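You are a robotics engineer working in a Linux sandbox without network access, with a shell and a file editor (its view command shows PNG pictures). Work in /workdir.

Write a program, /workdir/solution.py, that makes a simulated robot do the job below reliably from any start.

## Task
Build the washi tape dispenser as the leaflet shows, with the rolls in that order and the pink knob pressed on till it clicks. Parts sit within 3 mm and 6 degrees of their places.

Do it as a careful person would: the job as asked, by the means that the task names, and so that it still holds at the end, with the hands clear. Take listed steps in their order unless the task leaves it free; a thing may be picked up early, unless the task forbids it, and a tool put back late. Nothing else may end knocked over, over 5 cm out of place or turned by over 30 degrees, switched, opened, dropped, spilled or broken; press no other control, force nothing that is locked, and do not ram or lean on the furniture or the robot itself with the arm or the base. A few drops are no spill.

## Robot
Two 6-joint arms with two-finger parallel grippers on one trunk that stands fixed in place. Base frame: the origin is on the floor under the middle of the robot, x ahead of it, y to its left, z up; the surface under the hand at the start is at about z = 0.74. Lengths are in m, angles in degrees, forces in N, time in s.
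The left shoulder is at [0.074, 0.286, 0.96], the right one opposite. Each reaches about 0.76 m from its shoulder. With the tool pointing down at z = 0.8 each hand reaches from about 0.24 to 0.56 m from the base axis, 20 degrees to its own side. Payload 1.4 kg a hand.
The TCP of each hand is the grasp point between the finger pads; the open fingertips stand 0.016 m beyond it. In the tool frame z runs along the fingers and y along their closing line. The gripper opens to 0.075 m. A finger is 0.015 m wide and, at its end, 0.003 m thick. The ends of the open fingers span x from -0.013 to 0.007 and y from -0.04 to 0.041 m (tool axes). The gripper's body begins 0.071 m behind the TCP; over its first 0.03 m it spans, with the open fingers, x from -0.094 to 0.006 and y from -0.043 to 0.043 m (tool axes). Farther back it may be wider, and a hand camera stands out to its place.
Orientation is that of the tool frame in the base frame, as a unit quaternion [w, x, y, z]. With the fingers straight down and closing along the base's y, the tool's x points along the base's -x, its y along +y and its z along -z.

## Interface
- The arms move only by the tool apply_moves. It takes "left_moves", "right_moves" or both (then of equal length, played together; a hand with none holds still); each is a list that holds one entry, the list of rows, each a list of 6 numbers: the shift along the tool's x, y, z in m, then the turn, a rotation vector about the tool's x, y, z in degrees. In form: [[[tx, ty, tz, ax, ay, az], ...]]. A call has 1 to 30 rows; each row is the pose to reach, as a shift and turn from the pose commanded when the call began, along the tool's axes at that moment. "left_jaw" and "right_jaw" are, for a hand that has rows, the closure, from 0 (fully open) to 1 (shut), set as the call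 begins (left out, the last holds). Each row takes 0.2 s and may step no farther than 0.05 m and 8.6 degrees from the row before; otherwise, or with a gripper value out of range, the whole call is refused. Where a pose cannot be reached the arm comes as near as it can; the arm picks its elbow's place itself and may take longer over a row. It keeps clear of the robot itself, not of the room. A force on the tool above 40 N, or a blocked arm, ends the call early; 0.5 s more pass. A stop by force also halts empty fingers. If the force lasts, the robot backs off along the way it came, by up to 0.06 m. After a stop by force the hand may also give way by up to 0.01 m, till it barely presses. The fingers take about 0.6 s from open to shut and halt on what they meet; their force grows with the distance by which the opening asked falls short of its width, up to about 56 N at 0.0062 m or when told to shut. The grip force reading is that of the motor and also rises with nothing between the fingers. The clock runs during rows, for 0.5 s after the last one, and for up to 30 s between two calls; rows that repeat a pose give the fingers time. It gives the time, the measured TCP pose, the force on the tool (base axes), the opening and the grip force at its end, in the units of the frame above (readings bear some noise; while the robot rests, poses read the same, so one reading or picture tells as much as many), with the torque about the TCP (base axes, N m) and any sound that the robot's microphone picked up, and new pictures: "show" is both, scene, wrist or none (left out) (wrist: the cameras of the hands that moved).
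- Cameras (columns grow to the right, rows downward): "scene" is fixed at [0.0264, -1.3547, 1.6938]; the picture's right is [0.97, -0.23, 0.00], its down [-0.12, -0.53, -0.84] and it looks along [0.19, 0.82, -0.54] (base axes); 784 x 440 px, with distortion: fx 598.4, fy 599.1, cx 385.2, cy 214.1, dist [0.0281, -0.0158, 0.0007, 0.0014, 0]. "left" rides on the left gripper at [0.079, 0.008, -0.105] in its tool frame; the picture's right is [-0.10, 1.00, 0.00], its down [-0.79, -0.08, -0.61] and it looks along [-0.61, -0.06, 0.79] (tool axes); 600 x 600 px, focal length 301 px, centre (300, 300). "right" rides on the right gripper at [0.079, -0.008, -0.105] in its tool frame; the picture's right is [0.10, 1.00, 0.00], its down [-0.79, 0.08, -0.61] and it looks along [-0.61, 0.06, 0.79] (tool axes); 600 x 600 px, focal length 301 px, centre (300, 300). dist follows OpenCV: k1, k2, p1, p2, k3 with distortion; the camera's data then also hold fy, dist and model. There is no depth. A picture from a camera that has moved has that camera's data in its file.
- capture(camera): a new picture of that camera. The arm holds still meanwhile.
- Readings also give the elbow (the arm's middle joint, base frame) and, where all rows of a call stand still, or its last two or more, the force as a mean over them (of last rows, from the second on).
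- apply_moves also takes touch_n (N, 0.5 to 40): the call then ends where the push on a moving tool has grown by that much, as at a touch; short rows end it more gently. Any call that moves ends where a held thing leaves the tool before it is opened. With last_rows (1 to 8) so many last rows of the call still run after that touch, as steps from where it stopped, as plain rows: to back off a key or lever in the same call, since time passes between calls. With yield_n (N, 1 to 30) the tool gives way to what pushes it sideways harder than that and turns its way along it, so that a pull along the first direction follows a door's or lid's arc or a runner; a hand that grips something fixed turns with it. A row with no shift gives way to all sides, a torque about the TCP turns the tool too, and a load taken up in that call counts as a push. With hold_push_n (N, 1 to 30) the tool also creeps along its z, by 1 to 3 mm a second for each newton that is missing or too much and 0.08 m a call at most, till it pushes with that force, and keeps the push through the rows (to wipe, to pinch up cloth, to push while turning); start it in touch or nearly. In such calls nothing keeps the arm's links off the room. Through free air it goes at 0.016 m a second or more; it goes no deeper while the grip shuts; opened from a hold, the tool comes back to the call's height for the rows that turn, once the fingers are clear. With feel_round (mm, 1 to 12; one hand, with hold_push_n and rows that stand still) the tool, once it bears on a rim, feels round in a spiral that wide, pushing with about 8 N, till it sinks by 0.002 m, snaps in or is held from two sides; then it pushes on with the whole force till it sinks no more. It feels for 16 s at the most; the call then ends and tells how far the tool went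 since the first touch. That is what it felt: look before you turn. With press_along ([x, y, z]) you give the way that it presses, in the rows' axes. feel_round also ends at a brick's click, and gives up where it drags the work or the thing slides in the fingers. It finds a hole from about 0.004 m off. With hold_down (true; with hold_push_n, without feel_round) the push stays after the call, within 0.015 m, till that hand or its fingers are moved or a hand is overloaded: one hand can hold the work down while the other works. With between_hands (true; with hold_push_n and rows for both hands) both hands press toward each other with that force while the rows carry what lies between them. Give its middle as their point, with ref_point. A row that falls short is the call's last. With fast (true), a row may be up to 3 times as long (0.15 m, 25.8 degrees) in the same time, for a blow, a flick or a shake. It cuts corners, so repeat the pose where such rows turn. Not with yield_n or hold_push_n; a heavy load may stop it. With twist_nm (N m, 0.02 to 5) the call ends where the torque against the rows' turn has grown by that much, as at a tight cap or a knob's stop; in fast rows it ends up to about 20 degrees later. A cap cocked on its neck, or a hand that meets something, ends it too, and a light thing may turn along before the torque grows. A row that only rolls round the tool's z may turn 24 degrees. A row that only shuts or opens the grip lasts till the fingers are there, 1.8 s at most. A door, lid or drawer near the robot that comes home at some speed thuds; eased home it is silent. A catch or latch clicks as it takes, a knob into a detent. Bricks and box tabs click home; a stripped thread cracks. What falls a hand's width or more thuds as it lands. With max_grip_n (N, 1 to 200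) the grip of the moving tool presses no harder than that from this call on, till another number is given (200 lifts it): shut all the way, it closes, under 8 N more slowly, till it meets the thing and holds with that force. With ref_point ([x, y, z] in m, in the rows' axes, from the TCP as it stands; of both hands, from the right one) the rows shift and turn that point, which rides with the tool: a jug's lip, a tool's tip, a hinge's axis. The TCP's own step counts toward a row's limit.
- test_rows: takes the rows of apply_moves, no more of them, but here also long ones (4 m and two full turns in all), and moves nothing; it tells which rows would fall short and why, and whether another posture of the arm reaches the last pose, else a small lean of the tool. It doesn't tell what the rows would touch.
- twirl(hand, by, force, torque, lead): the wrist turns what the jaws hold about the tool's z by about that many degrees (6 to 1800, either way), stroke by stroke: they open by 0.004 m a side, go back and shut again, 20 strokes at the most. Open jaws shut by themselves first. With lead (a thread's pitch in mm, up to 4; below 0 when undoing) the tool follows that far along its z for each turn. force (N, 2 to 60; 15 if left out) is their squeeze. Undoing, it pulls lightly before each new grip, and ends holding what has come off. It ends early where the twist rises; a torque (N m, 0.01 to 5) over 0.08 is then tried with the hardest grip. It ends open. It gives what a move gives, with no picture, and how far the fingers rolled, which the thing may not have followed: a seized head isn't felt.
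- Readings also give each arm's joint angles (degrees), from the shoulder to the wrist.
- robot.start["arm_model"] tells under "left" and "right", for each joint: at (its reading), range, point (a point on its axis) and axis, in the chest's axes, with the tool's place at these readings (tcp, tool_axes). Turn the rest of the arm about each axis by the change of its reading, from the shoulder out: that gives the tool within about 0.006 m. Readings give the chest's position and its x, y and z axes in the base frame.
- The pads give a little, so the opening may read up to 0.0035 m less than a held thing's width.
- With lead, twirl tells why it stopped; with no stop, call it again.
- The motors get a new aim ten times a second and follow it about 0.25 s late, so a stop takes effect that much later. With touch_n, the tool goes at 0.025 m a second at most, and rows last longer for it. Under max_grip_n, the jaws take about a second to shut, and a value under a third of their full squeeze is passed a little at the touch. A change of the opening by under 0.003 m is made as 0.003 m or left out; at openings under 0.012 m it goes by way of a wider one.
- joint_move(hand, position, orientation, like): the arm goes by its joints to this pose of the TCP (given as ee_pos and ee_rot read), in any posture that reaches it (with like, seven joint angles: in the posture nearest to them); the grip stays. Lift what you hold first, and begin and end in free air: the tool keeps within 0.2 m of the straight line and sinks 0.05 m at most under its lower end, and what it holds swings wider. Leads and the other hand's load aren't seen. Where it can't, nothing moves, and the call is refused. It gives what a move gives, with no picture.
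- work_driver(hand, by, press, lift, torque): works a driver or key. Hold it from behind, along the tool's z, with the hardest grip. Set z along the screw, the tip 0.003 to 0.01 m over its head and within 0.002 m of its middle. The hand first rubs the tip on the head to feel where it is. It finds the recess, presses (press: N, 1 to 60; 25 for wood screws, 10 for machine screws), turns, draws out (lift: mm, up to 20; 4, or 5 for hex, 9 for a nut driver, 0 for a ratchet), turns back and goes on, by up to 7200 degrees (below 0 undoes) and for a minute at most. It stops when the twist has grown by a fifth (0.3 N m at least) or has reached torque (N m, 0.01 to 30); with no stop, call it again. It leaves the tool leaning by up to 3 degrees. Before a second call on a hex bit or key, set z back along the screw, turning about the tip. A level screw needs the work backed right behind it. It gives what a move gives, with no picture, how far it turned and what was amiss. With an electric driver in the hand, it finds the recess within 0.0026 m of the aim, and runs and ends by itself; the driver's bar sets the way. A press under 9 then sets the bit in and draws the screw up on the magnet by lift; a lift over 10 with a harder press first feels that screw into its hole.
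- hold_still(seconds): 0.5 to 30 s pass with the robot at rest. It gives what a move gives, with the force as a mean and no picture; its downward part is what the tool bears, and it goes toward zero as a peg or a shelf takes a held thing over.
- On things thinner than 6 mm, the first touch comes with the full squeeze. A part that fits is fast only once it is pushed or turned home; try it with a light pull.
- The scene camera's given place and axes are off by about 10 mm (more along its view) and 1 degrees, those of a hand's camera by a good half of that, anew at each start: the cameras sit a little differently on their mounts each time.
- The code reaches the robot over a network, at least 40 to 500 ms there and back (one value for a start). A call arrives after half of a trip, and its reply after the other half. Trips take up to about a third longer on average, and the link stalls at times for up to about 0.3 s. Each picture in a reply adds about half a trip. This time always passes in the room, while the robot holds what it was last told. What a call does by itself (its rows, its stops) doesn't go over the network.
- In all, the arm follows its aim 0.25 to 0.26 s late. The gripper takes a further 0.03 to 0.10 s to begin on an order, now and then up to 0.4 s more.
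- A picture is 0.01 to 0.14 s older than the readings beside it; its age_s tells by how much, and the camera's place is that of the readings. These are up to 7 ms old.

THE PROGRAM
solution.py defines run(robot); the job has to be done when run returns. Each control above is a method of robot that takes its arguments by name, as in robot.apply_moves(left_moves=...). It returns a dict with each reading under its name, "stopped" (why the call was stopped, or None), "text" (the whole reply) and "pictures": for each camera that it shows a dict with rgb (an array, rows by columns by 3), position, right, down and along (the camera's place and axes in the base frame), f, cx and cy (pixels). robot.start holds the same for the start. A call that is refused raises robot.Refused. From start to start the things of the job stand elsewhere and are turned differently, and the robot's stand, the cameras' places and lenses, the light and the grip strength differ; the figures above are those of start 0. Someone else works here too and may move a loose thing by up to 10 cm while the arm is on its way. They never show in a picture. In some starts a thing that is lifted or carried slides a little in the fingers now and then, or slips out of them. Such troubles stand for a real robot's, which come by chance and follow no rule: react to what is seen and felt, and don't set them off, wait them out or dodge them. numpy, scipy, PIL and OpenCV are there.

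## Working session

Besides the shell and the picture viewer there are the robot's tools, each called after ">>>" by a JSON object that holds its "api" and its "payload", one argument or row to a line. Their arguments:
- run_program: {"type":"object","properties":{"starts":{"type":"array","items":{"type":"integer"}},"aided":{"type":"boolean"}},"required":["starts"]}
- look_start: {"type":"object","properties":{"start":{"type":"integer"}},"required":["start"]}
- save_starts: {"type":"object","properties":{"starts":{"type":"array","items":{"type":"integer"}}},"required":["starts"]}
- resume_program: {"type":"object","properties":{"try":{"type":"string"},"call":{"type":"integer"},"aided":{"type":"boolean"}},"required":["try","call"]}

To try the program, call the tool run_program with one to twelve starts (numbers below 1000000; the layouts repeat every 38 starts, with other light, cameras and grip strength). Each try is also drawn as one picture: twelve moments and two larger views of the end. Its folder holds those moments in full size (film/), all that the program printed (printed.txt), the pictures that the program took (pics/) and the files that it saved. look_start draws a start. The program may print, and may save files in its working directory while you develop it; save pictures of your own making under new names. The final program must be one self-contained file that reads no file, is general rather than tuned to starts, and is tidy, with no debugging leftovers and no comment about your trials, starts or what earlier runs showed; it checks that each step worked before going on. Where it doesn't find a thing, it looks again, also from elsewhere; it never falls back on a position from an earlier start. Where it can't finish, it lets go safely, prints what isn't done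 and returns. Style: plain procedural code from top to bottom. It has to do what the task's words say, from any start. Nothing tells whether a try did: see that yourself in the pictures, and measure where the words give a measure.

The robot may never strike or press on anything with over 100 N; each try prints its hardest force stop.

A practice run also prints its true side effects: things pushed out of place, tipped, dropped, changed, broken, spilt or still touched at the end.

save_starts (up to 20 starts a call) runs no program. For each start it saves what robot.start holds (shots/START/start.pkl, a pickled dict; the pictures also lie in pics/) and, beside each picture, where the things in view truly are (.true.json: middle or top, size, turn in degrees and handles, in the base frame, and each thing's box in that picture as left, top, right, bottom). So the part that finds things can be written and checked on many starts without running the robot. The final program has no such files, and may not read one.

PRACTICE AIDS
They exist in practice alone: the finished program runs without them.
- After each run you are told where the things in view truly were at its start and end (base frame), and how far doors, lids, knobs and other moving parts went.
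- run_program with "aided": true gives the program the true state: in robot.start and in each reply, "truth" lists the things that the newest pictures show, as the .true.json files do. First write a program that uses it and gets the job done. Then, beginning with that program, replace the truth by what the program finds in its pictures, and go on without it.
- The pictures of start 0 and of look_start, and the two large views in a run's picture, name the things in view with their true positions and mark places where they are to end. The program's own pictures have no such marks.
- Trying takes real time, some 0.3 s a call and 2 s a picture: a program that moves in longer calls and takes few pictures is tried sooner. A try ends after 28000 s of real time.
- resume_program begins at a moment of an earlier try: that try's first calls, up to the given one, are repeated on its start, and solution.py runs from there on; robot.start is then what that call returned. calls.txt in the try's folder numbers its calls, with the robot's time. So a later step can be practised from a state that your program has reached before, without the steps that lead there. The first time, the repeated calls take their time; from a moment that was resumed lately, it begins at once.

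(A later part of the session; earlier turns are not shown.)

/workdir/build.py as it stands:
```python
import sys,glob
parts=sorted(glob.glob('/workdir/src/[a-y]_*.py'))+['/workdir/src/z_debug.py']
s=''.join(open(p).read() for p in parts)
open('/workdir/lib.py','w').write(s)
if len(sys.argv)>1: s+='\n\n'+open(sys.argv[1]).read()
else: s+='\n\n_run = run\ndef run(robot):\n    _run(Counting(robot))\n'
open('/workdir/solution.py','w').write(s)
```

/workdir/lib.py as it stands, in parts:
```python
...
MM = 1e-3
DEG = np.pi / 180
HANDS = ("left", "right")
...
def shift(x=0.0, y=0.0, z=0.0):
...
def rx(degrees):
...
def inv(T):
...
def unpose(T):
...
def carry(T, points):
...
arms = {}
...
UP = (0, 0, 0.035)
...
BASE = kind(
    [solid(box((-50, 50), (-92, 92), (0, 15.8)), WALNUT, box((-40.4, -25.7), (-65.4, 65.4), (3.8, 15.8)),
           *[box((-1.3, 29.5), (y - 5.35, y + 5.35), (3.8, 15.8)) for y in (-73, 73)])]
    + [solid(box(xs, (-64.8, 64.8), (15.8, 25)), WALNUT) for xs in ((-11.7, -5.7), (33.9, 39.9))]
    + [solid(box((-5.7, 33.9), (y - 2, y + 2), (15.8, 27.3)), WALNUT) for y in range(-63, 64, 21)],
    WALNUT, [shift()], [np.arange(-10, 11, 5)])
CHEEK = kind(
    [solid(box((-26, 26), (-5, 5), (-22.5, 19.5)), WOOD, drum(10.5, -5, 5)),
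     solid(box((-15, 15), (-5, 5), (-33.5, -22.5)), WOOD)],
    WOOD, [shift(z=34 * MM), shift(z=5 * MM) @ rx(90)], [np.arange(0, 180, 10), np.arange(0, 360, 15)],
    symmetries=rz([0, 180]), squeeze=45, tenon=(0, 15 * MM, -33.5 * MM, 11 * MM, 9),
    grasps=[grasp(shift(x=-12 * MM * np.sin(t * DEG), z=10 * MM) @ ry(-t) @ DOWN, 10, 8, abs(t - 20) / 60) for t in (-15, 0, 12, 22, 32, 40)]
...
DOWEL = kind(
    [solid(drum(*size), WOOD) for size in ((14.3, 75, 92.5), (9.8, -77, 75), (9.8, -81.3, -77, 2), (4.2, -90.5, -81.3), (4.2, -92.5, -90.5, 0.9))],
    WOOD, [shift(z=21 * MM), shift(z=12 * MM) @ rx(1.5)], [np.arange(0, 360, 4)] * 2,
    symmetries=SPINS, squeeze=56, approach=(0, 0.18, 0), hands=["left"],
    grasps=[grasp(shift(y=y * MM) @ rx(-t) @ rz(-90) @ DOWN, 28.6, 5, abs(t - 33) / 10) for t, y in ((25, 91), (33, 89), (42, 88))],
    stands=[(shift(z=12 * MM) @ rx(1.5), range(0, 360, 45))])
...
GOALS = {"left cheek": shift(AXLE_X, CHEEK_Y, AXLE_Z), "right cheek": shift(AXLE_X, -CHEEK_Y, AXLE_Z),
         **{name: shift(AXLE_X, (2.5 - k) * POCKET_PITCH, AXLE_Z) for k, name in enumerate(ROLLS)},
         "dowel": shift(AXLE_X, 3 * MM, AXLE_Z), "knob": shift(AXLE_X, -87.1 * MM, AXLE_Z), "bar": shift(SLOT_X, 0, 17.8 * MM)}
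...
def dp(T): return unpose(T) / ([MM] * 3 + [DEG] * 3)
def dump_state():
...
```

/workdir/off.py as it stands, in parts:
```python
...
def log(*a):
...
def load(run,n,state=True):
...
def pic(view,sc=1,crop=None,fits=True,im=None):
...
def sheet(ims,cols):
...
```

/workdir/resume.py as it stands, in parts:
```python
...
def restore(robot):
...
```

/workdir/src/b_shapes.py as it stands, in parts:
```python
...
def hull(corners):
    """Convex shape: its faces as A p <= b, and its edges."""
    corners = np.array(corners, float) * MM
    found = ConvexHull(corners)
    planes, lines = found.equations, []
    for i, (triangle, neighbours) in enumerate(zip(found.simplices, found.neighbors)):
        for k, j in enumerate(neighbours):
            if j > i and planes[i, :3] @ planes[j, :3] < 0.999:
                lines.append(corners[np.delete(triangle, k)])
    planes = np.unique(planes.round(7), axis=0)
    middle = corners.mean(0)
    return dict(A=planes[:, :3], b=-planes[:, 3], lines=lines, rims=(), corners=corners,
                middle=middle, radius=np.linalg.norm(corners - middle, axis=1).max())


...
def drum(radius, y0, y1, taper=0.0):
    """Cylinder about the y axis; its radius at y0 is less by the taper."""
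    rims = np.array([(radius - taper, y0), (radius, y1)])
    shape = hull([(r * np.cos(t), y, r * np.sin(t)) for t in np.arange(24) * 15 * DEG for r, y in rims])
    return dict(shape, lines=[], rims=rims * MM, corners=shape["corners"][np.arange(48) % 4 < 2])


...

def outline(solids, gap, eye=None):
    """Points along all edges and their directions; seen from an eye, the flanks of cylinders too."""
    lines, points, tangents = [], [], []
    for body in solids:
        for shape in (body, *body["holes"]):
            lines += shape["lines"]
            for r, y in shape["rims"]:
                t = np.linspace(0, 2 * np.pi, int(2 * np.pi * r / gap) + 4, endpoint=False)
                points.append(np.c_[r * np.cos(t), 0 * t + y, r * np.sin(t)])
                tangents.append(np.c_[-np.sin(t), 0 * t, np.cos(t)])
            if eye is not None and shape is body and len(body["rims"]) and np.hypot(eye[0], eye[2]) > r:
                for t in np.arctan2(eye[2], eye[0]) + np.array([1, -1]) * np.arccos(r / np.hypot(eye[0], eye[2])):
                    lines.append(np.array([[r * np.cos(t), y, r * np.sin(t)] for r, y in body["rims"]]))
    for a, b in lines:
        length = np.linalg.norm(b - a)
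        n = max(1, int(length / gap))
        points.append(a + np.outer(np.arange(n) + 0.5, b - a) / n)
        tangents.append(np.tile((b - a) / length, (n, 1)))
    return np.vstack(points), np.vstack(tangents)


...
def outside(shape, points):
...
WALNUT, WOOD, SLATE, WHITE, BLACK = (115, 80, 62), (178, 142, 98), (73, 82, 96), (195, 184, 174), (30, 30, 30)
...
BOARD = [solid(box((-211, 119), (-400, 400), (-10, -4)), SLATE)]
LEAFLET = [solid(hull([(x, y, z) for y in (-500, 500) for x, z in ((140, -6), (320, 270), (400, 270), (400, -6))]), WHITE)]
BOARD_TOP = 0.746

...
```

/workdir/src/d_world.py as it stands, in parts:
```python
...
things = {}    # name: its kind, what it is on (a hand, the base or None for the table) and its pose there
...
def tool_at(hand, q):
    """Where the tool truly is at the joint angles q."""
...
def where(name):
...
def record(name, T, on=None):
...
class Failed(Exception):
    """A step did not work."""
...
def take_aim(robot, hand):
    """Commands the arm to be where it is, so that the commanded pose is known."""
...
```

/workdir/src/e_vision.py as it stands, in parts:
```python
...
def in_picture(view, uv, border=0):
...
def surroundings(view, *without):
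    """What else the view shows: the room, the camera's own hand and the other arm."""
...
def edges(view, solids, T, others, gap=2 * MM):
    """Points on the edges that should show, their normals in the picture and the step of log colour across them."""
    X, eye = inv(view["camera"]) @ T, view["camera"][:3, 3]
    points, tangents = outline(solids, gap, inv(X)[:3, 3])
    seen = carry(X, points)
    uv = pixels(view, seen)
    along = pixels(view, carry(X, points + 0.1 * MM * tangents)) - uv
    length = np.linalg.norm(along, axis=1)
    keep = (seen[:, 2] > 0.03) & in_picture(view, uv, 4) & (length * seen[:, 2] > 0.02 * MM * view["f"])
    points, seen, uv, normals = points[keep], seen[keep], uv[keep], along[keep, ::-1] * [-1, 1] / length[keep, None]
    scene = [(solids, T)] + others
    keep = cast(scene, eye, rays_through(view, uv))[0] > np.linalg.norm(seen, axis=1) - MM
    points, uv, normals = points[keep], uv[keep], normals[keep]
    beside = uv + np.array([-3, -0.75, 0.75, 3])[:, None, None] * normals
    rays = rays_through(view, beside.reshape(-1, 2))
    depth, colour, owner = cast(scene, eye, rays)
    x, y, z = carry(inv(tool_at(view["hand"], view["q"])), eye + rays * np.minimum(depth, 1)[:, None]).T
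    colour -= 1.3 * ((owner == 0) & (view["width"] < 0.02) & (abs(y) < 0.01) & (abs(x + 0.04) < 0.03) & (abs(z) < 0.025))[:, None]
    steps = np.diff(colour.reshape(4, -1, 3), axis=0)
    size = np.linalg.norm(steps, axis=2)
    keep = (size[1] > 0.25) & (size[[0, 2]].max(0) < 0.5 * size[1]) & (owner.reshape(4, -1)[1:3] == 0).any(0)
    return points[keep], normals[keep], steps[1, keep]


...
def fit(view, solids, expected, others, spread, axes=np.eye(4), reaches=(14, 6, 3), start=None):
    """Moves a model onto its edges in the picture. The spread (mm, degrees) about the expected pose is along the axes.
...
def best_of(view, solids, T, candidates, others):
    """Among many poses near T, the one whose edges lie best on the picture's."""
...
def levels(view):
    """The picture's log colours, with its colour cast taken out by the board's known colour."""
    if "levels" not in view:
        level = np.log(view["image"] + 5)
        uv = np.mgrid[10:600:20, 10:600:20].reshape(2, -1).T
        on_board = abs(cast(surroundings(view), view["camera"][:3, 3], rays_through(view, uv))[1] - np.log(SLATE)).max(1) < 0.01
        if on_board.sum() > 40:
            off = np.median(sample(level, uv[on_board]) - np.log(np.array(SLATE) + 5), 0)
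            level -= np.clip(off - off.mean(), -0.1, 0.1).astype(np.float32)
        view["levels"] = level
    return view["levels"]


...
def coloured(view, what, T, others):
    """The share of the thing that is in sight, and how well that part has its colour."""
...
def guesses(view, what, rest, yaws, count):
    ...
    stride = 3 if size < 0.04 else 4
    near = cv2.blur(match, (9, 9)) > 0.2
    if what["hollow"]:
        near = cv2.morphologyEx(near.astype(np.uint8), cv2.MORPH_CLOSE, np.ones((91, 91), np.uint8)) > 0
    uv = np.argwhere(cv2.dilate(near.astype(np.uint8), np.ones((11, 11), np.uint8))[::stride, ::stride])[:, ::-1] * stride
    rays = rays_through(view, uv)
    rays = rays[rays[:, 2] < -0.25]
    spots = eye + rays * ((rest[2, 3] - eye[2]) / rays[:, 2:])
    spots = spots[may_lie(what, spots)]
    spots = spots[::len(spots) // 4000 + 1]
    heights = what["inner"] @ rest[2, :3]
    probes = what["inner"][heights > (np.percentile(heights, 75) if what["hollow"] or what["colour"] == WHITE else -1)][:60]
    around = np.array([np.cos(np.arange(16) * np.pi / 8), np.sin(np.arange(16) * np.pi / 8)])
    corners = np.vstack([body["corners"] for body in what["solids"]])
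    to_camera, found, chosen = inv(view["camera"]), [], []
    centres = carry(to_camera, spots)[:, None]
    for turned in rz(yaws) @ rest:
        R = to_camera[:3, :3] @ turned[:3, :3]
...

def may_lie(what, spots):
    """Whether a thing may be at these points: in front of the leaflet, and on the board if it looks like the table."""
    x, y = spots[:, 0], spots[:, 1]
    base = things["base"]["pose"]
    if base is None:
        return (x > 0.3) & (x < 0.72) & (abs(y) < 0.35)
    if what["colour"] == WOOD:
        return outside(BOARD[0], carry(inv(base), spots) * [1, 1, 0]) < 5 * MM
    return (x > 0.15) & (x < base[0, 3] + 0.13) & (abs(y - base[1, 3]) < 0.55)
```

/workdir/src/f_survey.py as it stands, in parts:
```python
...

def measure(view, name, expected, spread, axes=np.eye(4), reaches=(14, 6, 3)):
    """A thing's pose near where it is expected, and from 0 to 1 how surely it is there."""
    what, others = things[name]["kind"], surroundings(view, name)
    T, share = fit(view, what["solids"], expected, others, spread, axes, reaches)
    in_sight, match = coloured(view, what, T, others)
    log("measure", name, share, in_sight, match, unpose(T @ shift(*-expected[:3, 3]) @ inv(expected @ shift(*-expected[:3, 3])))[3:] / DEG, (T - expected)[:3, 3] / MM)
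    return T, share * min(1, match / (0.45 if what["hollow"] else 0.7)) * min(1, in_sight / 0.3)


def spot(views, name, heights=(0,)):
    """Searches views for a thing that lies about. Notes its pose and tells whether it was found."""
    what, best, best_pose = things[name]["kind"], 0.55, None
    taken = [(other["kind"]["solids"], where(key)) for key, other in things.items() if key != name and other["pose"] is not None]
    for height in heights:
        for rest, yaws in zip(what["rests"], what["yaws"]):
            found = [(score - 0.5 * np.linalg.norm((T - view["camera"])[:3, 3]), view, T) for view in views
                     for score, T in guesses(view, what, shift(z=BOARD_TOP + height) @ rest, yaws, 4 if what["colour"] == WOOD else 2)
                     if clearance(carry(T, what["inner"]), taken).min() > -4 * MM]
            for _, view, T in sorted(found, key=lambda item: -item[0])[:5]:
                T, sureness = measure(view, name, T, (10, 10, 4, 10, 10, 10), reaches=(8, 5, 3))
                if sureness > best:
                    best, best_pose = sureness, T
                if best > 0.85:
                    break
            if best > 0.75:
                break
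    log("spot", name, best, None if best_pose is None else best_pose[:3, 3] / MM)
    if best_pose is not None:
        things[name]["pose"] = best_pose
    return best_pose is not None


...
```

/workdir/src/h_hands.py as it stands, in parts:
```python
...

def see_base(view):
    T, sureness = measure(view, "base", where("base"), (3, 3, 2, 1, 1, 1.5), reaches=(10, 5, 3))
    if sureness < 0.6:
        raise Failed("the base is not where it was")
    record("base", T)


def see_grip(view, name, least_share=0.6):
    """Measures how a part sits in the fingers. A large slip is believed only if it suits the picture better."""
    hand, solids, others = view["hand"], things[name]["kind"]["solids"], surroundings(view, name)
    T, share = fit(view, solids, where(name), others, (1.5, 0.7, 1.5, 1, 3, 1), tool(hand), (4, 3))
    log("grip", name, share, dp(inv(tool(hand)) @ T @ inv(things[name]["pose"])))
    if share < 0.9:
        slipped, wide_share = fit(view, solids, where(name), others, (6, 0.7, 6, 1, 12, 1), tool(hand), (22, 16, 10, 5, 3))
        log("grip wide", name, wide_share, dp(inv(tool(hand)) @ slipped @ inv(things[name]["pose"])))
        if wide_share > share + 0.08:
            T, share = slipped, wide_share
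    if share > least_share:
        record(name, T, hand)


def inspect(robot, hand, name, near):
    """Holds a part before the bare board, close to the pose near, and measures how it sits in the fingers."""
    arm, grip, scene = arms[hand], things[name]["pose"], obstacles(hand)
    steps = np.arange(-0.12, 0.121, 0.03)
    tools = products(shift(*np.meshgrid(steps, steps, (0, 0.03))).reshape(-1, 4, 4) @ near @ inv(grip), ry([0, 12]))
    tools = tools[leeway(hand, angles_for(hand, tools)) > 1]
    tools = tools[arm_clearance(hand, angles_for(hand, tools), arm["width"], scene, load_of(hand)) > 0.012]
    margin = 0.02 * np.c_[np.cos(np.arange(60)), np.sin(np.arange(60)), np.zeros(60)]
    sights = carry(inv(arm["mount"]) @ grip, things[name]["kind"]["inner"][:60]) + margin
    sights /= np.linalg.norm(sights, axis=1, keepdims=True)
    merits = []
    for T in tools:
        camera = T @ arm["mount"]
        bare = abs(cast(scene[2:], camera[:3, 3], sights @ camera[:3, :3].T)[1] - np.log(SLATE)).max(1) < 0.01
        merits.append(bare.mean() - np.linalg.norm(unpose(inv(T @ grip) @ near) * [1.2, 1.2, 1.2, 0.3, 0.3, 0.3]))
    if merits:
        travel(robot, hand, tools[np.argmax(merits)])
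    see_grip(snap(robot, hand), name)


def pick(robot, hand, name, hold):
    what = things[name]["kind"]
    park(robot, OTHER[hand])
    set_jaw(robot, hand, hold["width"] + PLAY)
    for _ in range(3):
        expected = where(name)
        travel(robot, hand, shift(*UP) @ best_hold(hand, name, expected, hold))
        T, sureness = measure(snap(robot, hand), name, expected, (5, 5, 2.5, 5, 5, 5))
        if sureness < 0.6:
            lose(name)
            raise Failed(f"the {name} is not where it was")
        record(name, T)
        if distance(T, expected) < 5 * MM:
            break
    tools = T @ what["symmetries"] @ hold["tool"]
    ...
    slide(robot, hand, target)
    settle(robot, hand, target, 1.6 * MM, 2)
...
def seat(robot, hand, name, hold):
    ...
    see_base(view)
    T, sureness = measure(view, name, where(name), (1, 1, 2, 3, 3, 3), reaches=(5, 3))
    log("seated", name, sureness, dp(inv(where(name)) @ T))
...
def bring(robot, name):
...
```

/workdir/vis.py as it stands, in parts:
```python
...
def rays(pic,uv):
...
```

View /workdir/v/m.jpg

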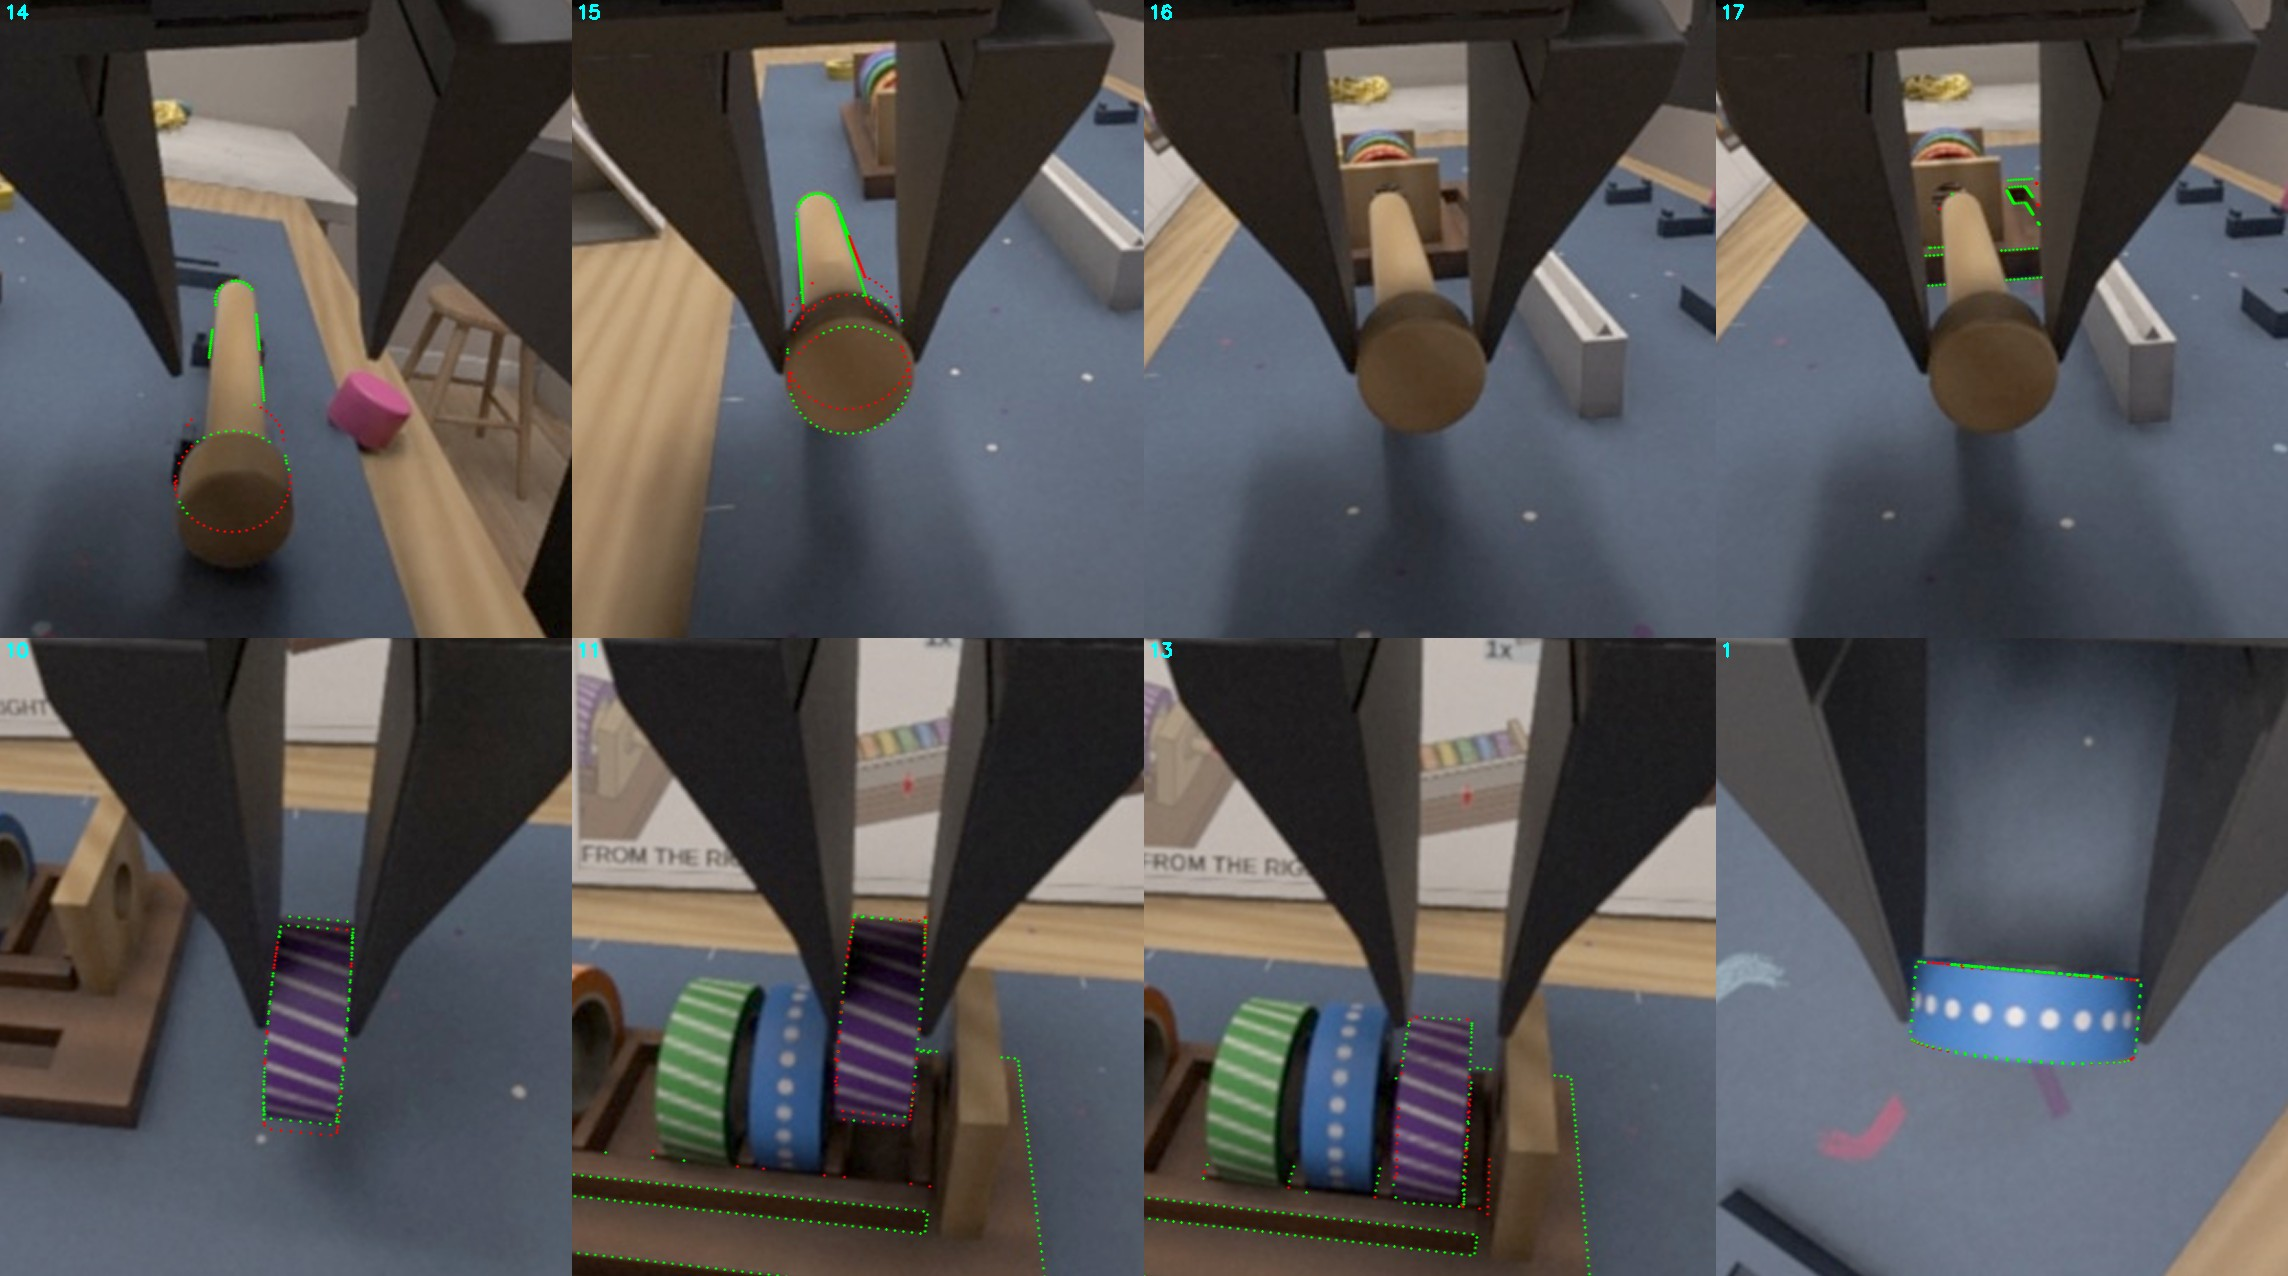

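```bash
cd /workdir && python3 - <<'E'
p='src/b_shapes.py'; s=open(p).read()
s=s.replace('''    return dict(A=planes[:, :3], b=-planes[:, 3], lines=lines, rims=(), corners=corners,''','''    return dict(A=planes[:, :3], b=-planes[:, 3], lines=np.array(lines), rims=(), origin=np.zeros(3), corners=corners,''')
s=s.replace('''    return dict(shape, lines=[], rims''','''    return dict(shape, lines=np.zeros((0, 2, 3)), rims''')
s=s.replace('''def outline(solids''','''def moved(shape, by):
    return dict(shape, b=shape["b"] + shape["A"] @ by, holes=[moved(hole, by) for hole in shape.get("holes", ())],
                **{key: shape[key] + by for key in ("lines", "origin", "corners", "middle")})


def outline(solids''')
s=s.replace('''            lines += shape["lines"]
''','''            lines += list(shape["lines"])
''')
s=s.replace('''                points.append(np.c_[r * np.cos(t), 0 * t + y, r * np.sin(t)])
''','''                points.append(shape["origin"] + np.c_[r * np.cos(t), 0 * t + y, r * np.sin(t)])
''')
s=s.replace('''            if eye is not None and shape is body and len(body["rims"]) and np.hypot(eye[0], eye[2]) > r:
                for t in np.arctan2(eye[2], eye[0]) + np.array([1, -1]) * np.arccos(r / np.hypot(eye[0], eye[2])):
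                    lines.append(np.array([[r * np.cos(t), y, r * np.sin(t)] for r, y in body["rims"]]))
''','''        if eye is not None and len(body["rims"]):
            x, _, z = eye - body["origin"]
            for t in np.arctan2(z, x) + np.array([1, -1]) * np.arccos(min(1, body["rims"][1, 0] / np.hypot(x, z))):
                lines.append(body["origin"] + [[r * np.cos(t), y, r * np.sin(t)] for r, y in body["rims"]])
''')
open(p,'w').write(s)
p='src/e_vision.py'; s=open(p).read()
s=s.replace('''    keep = (seen[:, 2] > 0.03) & in_picture(view, uv, 4) & (length * seen[:, 2] > 0.02 * MM * view["f"])
''','''    spaced = np.diff(np.floor(np.cumsum(np.minimum(length * gap / (0.1 * MM) / 2, 1)) + 0.5), prepend=0) > 0
    keep = spaced & (seen[:, 2] > 0.03) & in_picture(view, uv, 4) & (length * seen[:, 2] > 0.02 * MM * view["f"])
''')
open(p,'w').write(s)
p='src/h_hands.py'; s=open(p).read()
a=s.index("def see_base"); b=s.index("def see_grip")
s=s[:a]+'''def see_base(view):
    """Measures where the base stands, by its own edges and those of the cheeks in it."""
    cheeks = [name for name in ("left cheek", "right cheek") if things[name]["on"] == "base"]
    solids = BASE["solids"] + [moved(body, GOALS[name][:3, 3]) for name in cheeks for body in CHEEK["solids"]]
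    T, share = fit(view, solids, where("base"), surroundings(view, "base", *cheeks), (3, 3, 2, 1, 1, 1.5), reaches=(10, 5, 3))
    log("base", share, dp(inv(where("base")) @ T))
    if share < 0.55:
        raise Failed("the base is not where it was")
    record("base", T)


'''+s[b:]
open(p,'w').write(s)
E
python3 build.py && cat > /tmp/g.py <<'E'
exec(open('/workdir/off.py').read())
VERB=True
ims=[]
v=load('020_start0',14); print(where('dowel')[:3]/[1,1,1,MM]); measure(v,'dowel',where('dowel'),(5,5,2.5,5,5,5)); ims.append(pic(v,3,(200,180,400,420)))
for n in (16,17,11):
    v=load('020_start0',n); print('--',n)
    see_base(v); see_grip(v,'dowel' if n>15 else 'purple')
    ims.append(pic(v,3,(200,180,400,420)))
sheet(ims,4)
E
python3 /tmp/g.py; grep -h "spot dowel" runs/01[0-7]*/log.txt
```

```text
[[  0.98  -0.03   0.21 254.  ]
 [  0.03   1.    -0.03  29.12]
 [ -0.21   0.04   0.98 771.49]]
measure dowel 0.51 1.0 0.97 [ 0.68  0.71 -1.34] [ 1.89 -1.88 -2.5 ]
-- 16
base 0.88 [-2.85  1.79 -1.59  0.42  0.09  0.18]
grip dowel 0.72 [ 0.36 -0.05 -0.57 -0.   -0.02 -0.01]
grip wide dowel 0.69 [ 2.33  0.3  -4.83  0.05  0.66  0.09]
-- 17
base 0.98 [ 0.78  0.98  0.02  0.31  0.22 -0.98]
grip dowel 0.75 [ 0.38 -0.13 -0.68 -0.05  0.16 -0.09]
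grip wide dowel 0.75 [ 0.96 -0.05 -1.78 -0.04  0.31 -0.07]
-- 11
base 0.91 [ 0.75 -1.56 -1.26 -0.04  0.31 -0.1 ]
grip purple 0.42 [ 0.25 -0.03 -0.18  0.14  0.   -0.11]
grip wide purple 0.37 [-3.78 -0.08 -1.71  0.09  7.22  0.02]
[44 86s 71r] spot dowel 0.92 [255.15  33.45 765.97]
[40 62s 60r] spot dowel 0.88 [409.93 132.66 766.57]
[44 72s 66r] spot dowel 0.88 [315.81  75.28 767.02]
[40 61s 63r] spot dowel 1.0 [458.63 -26.77 768.49]
[44 64s 69r] spot dowel 0.9 [255.88 -23.47 768.07]
[44 64s 68r] spot dowel 0.87 [353.26 -74.34 770.13]
[57 120s 93r] spot dowel 0.94 [254.    29.12 771.49]
[54 101s 80r] spot dowel 0.89 [363.13  84.54 768.59]
```

View /workdir/v/m.jpg

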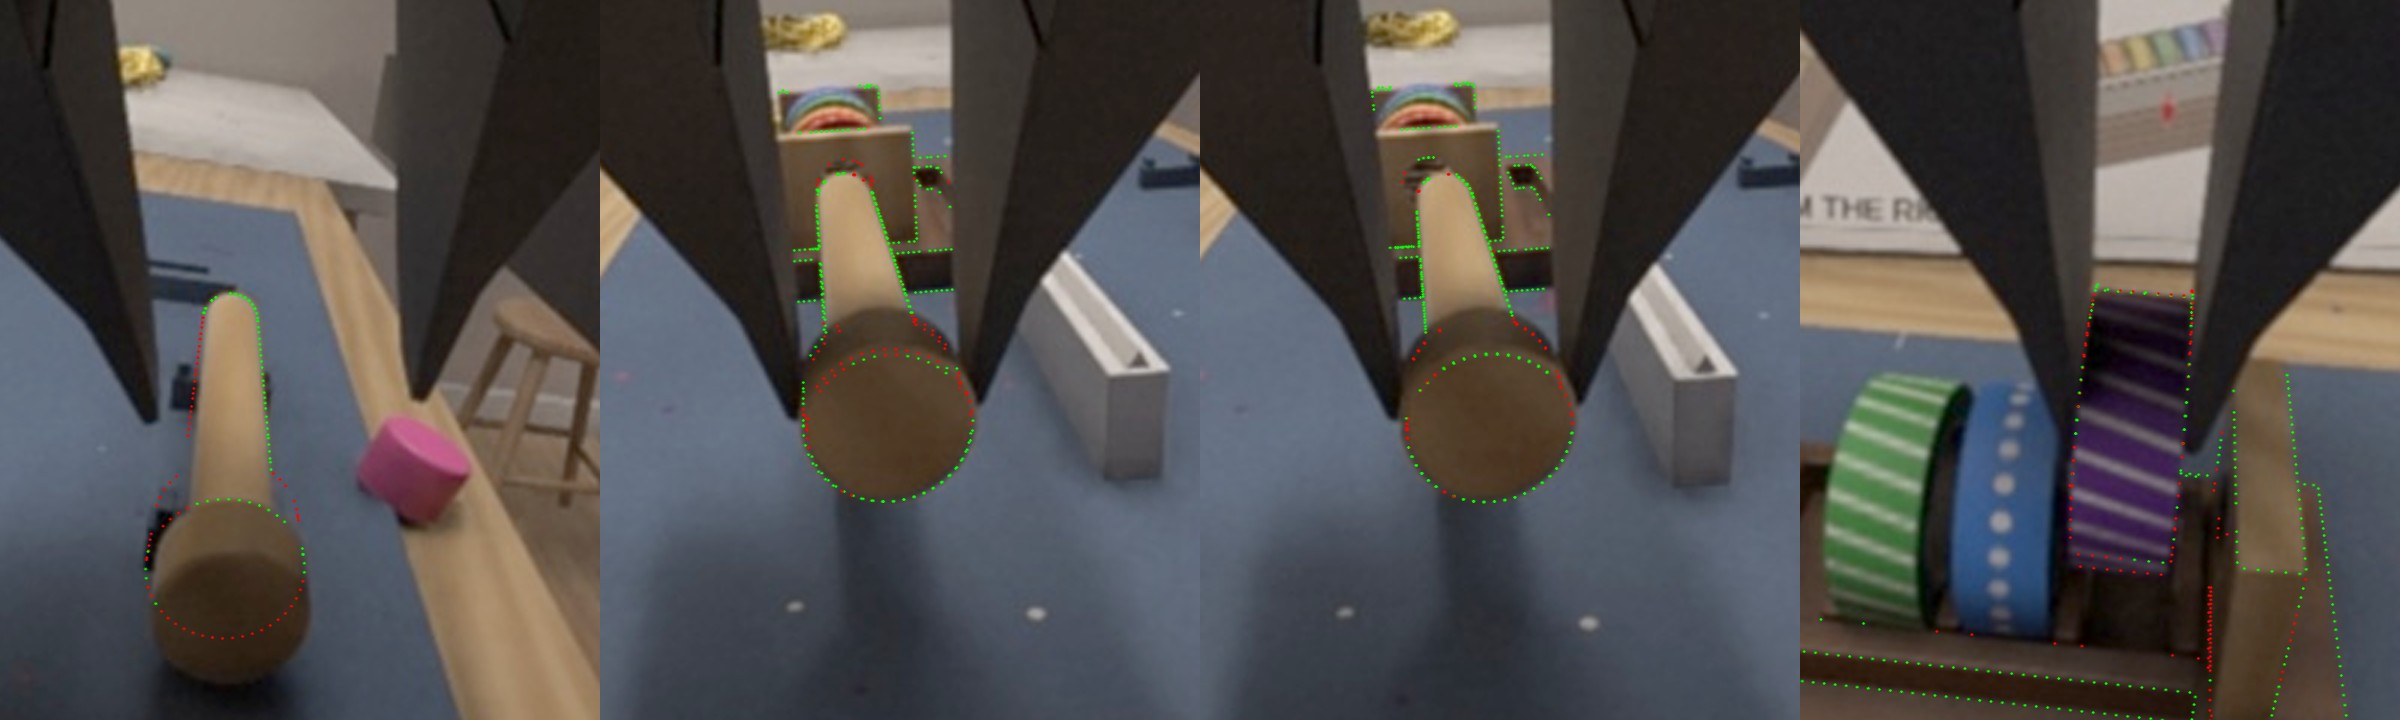

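```bash
cd /workdir && python3 - <<'E'
p='src/f_survey.py'; s=open(p).read()
a=s.index("def measure("); b=s.index("def spot(")
s=s[:a]+'''def measure(view, name, expected, spread, search=0):
    """A thing's pose near where it is expected, and from 0 to 1 how surely it is there. It is sought within search mm."""
    what, others = things[name]["kind"], surroundings(view, name)
    T, share = fit(view, what["solids"], expected, others, spread, reaches=(8, 5, 3))
    if search and share < 0.9:
        steps = np.linspace(-search, search, 15) * MM
        start = best_of(view, what["solids"], expected, shift(*np.meshgrid(steps, steps, steps[4:-4])).reshape(-1, 4, 4) @ expected, others)
        T, share = max((T, share), fit(view, what["solids"], expected, others, spread, reaches=(8, 5, 3), start=start), key=lambda item: item[1])
    in_sight, match = coloured(view, what, T, others)
    log("measure", name, share, in_sight, match, unpose(T @ shift(*-expected[:3, 3]) @ inv(expected @ shift(*-expected[:3, 3])))[3:] / DEG, (T - expected)[:3, 3] / MM)
    return T, share * min(1, match / (0.45 if what["hollow"] else 0.7)) * min(1, in_sight / 0.3)


'''+s[b:]
s=s.replace('''                T, sureness = measure(view, name, T, (10, 10, 4, 10, 10, 10), reaches=(8, 5, 3))
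                if sureness > best:
                    best, best_pose = sureness, T
''','''                for spread, doubt in (((10, 10, 1, 1, 1, 10), 0), ((10, 10, 4, 10, 10, 10), 0.08)):
                    fitted, sureness = measure(view, name, T, spread)
                    if sureness - doubt > best:
                        best, best_pose = sureness - doubt, fitted
                    if not 0.3 < sureness < 0.85:
                        break
''')
open(p,'w').write(s)
p='src/h_hands.py'; s=open(p).read()
s=s.replace("expected, (5, 5, 2.5, 5, 5, 5))","expected, (7, 7, 3, 5, 5, 5), 14)")
s=s.replace("(1, 1, 2, 3, 3, 3), reaches=(5, 3))","(1, 1, 2, 3, 3, 3))")
open(p,'w').write(s)
p='src/e_vision.py'; s=open(p).read()
s=s.replace('''    spots = spots[may_lie(what, spots)]
''','''    spots += rays * (-BOARD_THICKNESS / rays[:, 2] * ~on_board(spots))[:, None]
    spots = spots[may_lie(what, spots)]
''')
s=s.replace("on_board = abs(","bare = abs(").replace("if on_board.sum() > 40","if bare.sum() > 40").replace("uv[on_board]","uv[bare]")
a=s.index("def may_lie")
s=s[:a]+'''def on_board(spots, margin=0.0):
    """Whether these points are over the board; all are, as long as its place is not known."""
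    boards = [T for solids, T in fixtures if solids is BOARD]
    return outside(BOARD[0], carry(inv(boards[0]), spots) * [1, 1, 0] - [0, 0, 7 * MM]) < margin if boards else spots[:, 0] > 0


def may_lie(what, spots):
    """Whether a thing may be at these points: in front of the leaflet, and on the board if it looks like the table."""
    x, y = spots[:, 0], spots[:, 1]
    leaflets = [T for solids, T in fixtures if solids is LEAFLET]
    if not leaflets:
        return (x > 0.3) & (x < 0.72) & (abs(y) < 0.35)
    if what["colour"] == WOOD:
        return on_board(spots, 5 * MM)
    return (x > 0.15) & (x < leaflets[0][0, 3] + 0.13) & (abs(y - leaflets[0][1, 3]) < 0.55)
'''
open(p,'w').write(s)
p='src/b_shapes.py'; s=open(p).read()
s=s.replace("BOARD_TOP = 0.746","BOARD_TOP, BOARD_THICKNESS = 0.746, 6 * MM")
open(p,'w').write(s)
E
python3 build.py && python3 /tmp/g.py | head -5; grep -n "TABLE = \|BOARD = " src/b_shapes.py; ls /tmp/*.py; python3 - <<'E'
import pickle
L=pickle.load(open('/workdir/layouts.pkl','rb'))
import collections
z=collections.Counter()
for l in (L.values() if isinstance(L,dict) else L):
    for t in l:
        if t['name'] in('patterned roll','end knob','tear bar'): z[(t['name'],round(t['centre'][2],3),round(t['tilt']))]+=1
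print(sorted(z.items()))
print([t for t in L[0] if 'board' in t['name']])
E
```

```text
[[  0.98  -0.03   0.21 254.  ]
 [  0.03   1.    -0.03  29.12]
 [ -0.21   0.04   0.98 771.49]]
measure dowel 0.48 1.0 0.97 [ 0.59  0.54 -1.25] [ 1.8  -2.78 -2.91]
-- 16
124:TABLE = [solid(box((-450, 600), (-800, 800), (-100, -10)), WOOD)]
125:BOARD = [solid(box((-211, 119), (-400, 400), (-10, -4)), SLATE)]
/tmp/a.py
/tmp/a2.py
/tmp/b.py
/tmp/c.py
/tmp/d.py
/tmp/e.py
/tmp/f.py
/tmp/g.py
/tmp/h.py
/tmp/i.py
/tmp/j.py
/tmp/k.py
/tmp/plan.py
/tmp/t.py
/tmp/t2.py
[(('end knob', 0.753, 18), 1), (('end knob', 0.753, 20), 1), (('end knob', 0.754, 22), 1), (('end knob', 0.754, 23), 1), (('end knob', 0.755, 0), 34), (('patterned roll', 0.751, 10), 2), (('patterned roll', 0.751, 11), 1), (('patterned roll', 0.752, 11), 4), (('patterned roll', 0.752, 12), 3), (('patterned roll', 0.753, 0), 217), (('patterned roll', 0.753, 15), 1), (('tear bar', 0.747, 90), 2), (('tear bar', 0.747, 98), 1), (('tear bar', 0.748, 98), 1), (('tear bar', 0.756, 0), 1), (('tear bar', 0.762, 0), 33)]
[{'name': 'taping board', 'centre': [0.38, 0.03, 0.751], 'size': [0.8, 0.33, 0.023], 'yaw': -90.0, 'tilt': 0, 'foot_top_z': [0.74, 0.763], 'box': [0, 81, 600, 371]}]
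```

```bash
cd /workdir && cat > /tmp/g.py <<'E'
exec(open('/workdir/off.py').read())
VERB=True
ims=[]
v=load('020_start0',14); others=surroundings(v,'dowel'); E=where('dowel')
for reaches in ((14,6,3),(22,16,10,5,3),(30,22,16,10,5,3)):
    T,s=fit(v,DOWEL['solids'],E,others,(7,7,3,5,5,5),reaches=reaches); print(s,T[:3,3]/MM,T[:3,1])
for n in range(7,20):
    v=load('012_start0',n)
    
load('020_start0',14)
import glob
for run in ('012_start0',):
    log_txt=open(f'runs/{run}/log.txt').read()
    views=[load(run,n,False) for n in range(len(glob.glob(f'runs/{run}/v*.jpg')))]
    load(run,len(views)-1)
    views=[views[i] for i in (7,8,9,17,18,19)]
    for view in views: view["camera"] = tool_at(view["hand"], view["q"]) @ arms[view["hand"]]["mount"]
    VERB=False
    for name in list(things)[1:]:
        spot(views,name); print(name,where(name)[:3,3]/MM, where(name)[:3,1])
E
python3 /tmp/g.py
```

```text
0.549618320610687 [255.7   25.16 768.09] [-0.    1.    0.05]
0.8031496062992126 [255.17  30.87 766.23] [-0.02  1.   -0.  ]
0.7984496124031008 [255.19  30.84 766.22] [-0.02  1.   -0.  ]
dowel [254.96  32.76 766.49] [-0.01  1.   -0.  ]
left cheek [ 698.11  242.08 1525.87] [-0.02  1.   -0.  ]
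right cheek [ 698.11  242.08 1525.87] [-0.02  1.   -0.  ]
bar [373.91 209.23 759.14] [0.02 1.   0.  ]
knob [198.65  25.99 748.83] [ 0. -0. -1.]
red [ 740.03 -252.89 1499.9 ] [ 0.  0. -1.]
orange [265.19 366.2  -45.6 ] [ 0.01 -0.82  0.57]
yellow [ 511.71 -210.65  753.45] [ 0.01 -0.   -1.  ]
green [474.11 291.42 753.42] [ 0.  0. -1.]
blue [ 487.46 -123.1   753.39] [ 0.  0. -1.]
purple [313.65 298.31 753.41] [ 0.  0. -1.]
```

```bash
cd /workdir && python3 - <<'E'
p='src/f_survey.py'; s=open(p).read()
a=s.index("def measure("); b=s.index("    in_sight, match = coloured")
s=s[:a]+'''def measure(view, name, expected, spread, search=False):
    """A thing's pose near where it is expected, or with search farther off, and from 0 to 1 how surely it is there."""
    what, others = things[name]["kind"], surroundings(view, name)
    T, share = fit(view, what["solids"], expected, others, spread, reaches=(8, 5, 3))
    if search and share < 0.9:
        far, far_share = fit(view, what["solids"], expected, others, np.array(spread) * 2, reaches=(24, 16, 10, 5, 3))
        if far_share > share + 0.04:
            T, share = far, far_share
'''+s[b:]
open(p,'w').write(s)
p='src/h_hands.py'; s=open(p).read()
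s=s.replace("expected, (7, 7, 3, 5, 5, 5), 14)","expected, (5, 5, 2.5, 5, 5, 5), search=True)")
open(p,'w').write(s)
E
cat > exp/a.py <<'E'
def run(robot):
    robot=restore(robot)
    for hand in HANDS: take_aim(robot,hand)
    things['yellow'].update(on=None,pose=shift(.447,-.255,.7535)@rx(-90))
    for name in ["dowel"]:
        try: bring(robot,name)
        except Failed as e: log("GAVE UP",name,e); return
        dump_state()
E
python3 resume.py 019_start0 state170 exp/a.py
```

```text
calls None
```

>>> {"api": "resume_program", "payload": {
  "try": "019_start0",
  "call": 227
}}

```text
start 0: the program ran to its end; ended at 558 s after 38 calls; force stops 0; side effects: none; picture: runs/021_start0/film.png
truly, at the start (base frame, m): dispenser cheek middle [0.29, 0.2, 0.773], turned -90.0 degrees; dispenser cheek middle [0.29, -0.14, 0.773], turned -90.0 degrees; patterned roll middle [0.322, -0.294, 0.753], turned 170.0 degrees; patterned roll middle [0.538, 0.149, 0.753], turned 106.0 degrees; patterned roll middle [0.514, -0.215, 0.753], turned -54.0 degrees; patterned roll middle [0.483, 0.283, 0.753], turned -63.0 degrees; patterned roll middle [0.497, -0.133, 0.753], turned -130.0 degrees; patterned roll middle [0.325, 0.295, 0.753], turned 110.0 degrees; dowel middle [0.263, 0.031, 0.767], turned 0.0 degrees; tear bar middle [0.382, 0.202, 0.762], turned 88.0 degrees; end knob middle [0.208, 0.025, 0.753], turned 154.0 degrees; taping board middle [0.38, 0.03, 0.751], turned -90.0 degrees; dispenser base middle [0.426, 0.03, 0.76], turned -90.0 degrees; tape dispenser leaflet middle [0.699, -0.06, 0.873], turned -86.0 degrees
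truly, at the end (base frame, m): dispenser cheek middle [0.44, 0.103, 0.777], turned -90.0 degrees; dispenser cheek middle [0.44, -0.043, 0.777], turned -90.0 degrees; patterned roll middle [0.44, 0.083, 0.784], turned -1.0 degrees; patterned roll middle [0.441, 0.062, 0.784], turned 0.0 degrees; patterned roll middle [0.455, -0.261, 0.753], turned -53.0 degrees; patterned roll middle [0.44, 0.019, 0.784], turned 0.0 degrees; patterned roll middle [0.497, -0.133, 0.753], turned -130.0 degrees; patterned roll middle [0.325, 0.295, 0.753], turned 110.0 degrees; dowel middle [0.44, 0.033, 0.784], turned 0.0 degrees; tear bar middle [0.382, 0.202, 0.762], turned 89.0 degrees; end knob middle [0.208, 0.025, 0.753], turned 154.0 degrees; dispenser base middle [0.426, 0.03, 0.76], turned -90.0 degrees; taping board middle [0.38, 0.03, 0.751], turned -90.0 degrees; tape dispenser leaflet middle [0.699, -0.06, 0.873], turned -86.0 degrees
```

```bash
cd /workdir && cut -c1-170 runs/021_start0/log.txt; python3 show.py 021_start0 4 1.6 0:150,130,450,460 1:150,130,450,460 3:150,130,450,460 5:150,130,450,460 6:150,130,450,460 7:150,130,450,460 9:150,130,450,460 10:150,130,450,460
```

```text
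[2 0s 2r] plan dowel left 1 0.13 1.84 None
[6 504s 7r] VIEW 0 left
[6 504s 7r] measure dowel 0.88 1.0 0.96 [-0.72 15.23 -0.41] [ 2.24 16.2   2.39]
[8 507s 9r] VIEW 1 left
[8 507s 9r] measure dowel 0.89 1.0 0.97 [ -1.08 -12.37   0.04] [-0.31 -9.38 -5.43]
[10 510s 11r] VIEW 2 left
[10 510s 11r] measure dowel 0.92 1.0 0.97 [-0.33 -0.37 -0.03] [-1.23 -4.91 -2.21]
[11 512s 12r] at grasp [-0.95  0.73  0.38  0.01  0.05 -0.3 ]
[12 514s 14r] width 27.5 28.6
[16 523s 21r] still moving [-0.04 -0.24  0.45 -0.49  0.05  0.12]
[17 524s 23r] VIEW 3 left
[17 524s 23r] grip dowel 0.71 [ 0.58 -0.11 -1.57  0.21  0.34  0.33]
[17 524s 23r] grip wide dowel 0.74 [ 1.1   0.01 -2.34  0.23  0.41  0.35]
[19 528s 26r] still moving [-0.07 -0.21  0.4  -0.51  0.06  0.18]
[20 529s 28r] VIEW 4 left
[20 529s 28r] base 0.96 [-2.12  1.46 -2.17  0.17  0.24 -0.23]
[20 529s 28r] grip dowel 0.79 [-0.11 -0.07  0.41  0.01 -0.13  0.02]
[20 529s 28r] grip wide dowel 0.8 [-0.22 -0.07  0.57  0.03 -0.14  0.05]
[20 529s 28r] dowel at [ -0.05 180.06  -0.79  -0.05   0.     0.35] [  0.44 100.06  -0.72] [ 0.3  0.2 -1.2]
[22 532s 30r] VIEW 5 left
[22 532s 30r] base 0.87 [-0.65  0.12 -0.26  0.08  0.28 -0.09]
[22 532s 30r] grip dowel 0.81 [-0.11 -0.01  0.17 -0.02 -0.   -0.03]
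[22 532s 31r] grip wide dowel 0.81 [-0.15 -0.    0.23 -0.02 -0.01 -0.03]
[22 532s 31r] dowel at [ -0.58 178.06  -0.05   0.19  -0.3    0.03] [-0.54 98.06 -0.31] [-0.1  0.3 -0.5]
[24 535s 33r] VIEW 6 left
[24 535s 33r] base 0.95 [ 0.15  0.36  0.11  0.07  0.   -0.08]
[24 535s 33r] dowel at [ -0.81 161.73  -1.56   0.11  -0.09  -0.01] [-0.82 81.73 -1.71] [ 0.6 -0.9 -0.1]
[26 538s 37r] VIEW 7 left
[26 538s 37r] base 0.94 [ 0.13 -0.68  0.2  -0.05 -0.14  0.02]
[26 538s 37r] dowel at [ -0.97 140.49  -1.17   0.21   0.23  -0.02] [-0.99 60.5  -1.47] [-0.6  0.   0.1]
[28 542s 44r] VIEW 8 left
[28 542s 44r] base 0.91 [ 0.96 -0.97  0.36 -0.17 -0.13  0.36]
[28 542s 44r] dowel at [-1.17 81.54 -1.44  0.33 -0.04 -0.32] [-1.62  1.54 -1.9 ] [ 0.5  0.6 -0.3]
[30 546s 49r] VIEW 9 left
[30 546s 50r] base 0.99 [-0.28 -0.9  -0.16 -0.32  0.06 -0.31]
[30 546s 50r] dowel at [-0.09 25.71 -1.26  0.56 -0.23  0.18] [  0.17 -54.29  -2.04] [-1.4  0.6 -0.3]
[32 549s 54r] VIEW 10 left
[32 549s 54r] base 0.98 [ 0.36  0.49  0.46 -0.02  0.1  -0.04]
[32 549s 54r] dowel at [ 1.35 13.05 -0.91  0.19 -0.4   0.25] [  1.7  -66.94  -1.17] [-0.3 -0.2  1.2]
[34 552s 58r] VIEW 11 left
[34 552s 58r] base 0.95 [-0.33  0.04 -0.09 -0.02 -0.12  0.11]
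[34 552s 58r] dowel at [-1.09  3.55 -0.65  0.12  0.31 -0.09] [ -1.21 -76.45  -0.82] [-0.6 -0.2 -0.3]
[36 555s 62r] VIEW 12 left
[36 555s 62r] base 0.93 [ 0.2  -0.61 -0.2  -0.02  0.11 -0.04]
[36 555s 62r] dowel at [ 0.78 -0.33 -1.01] [-0.3  0.5  0.7]
[38 558s 64r] STATE 38
```

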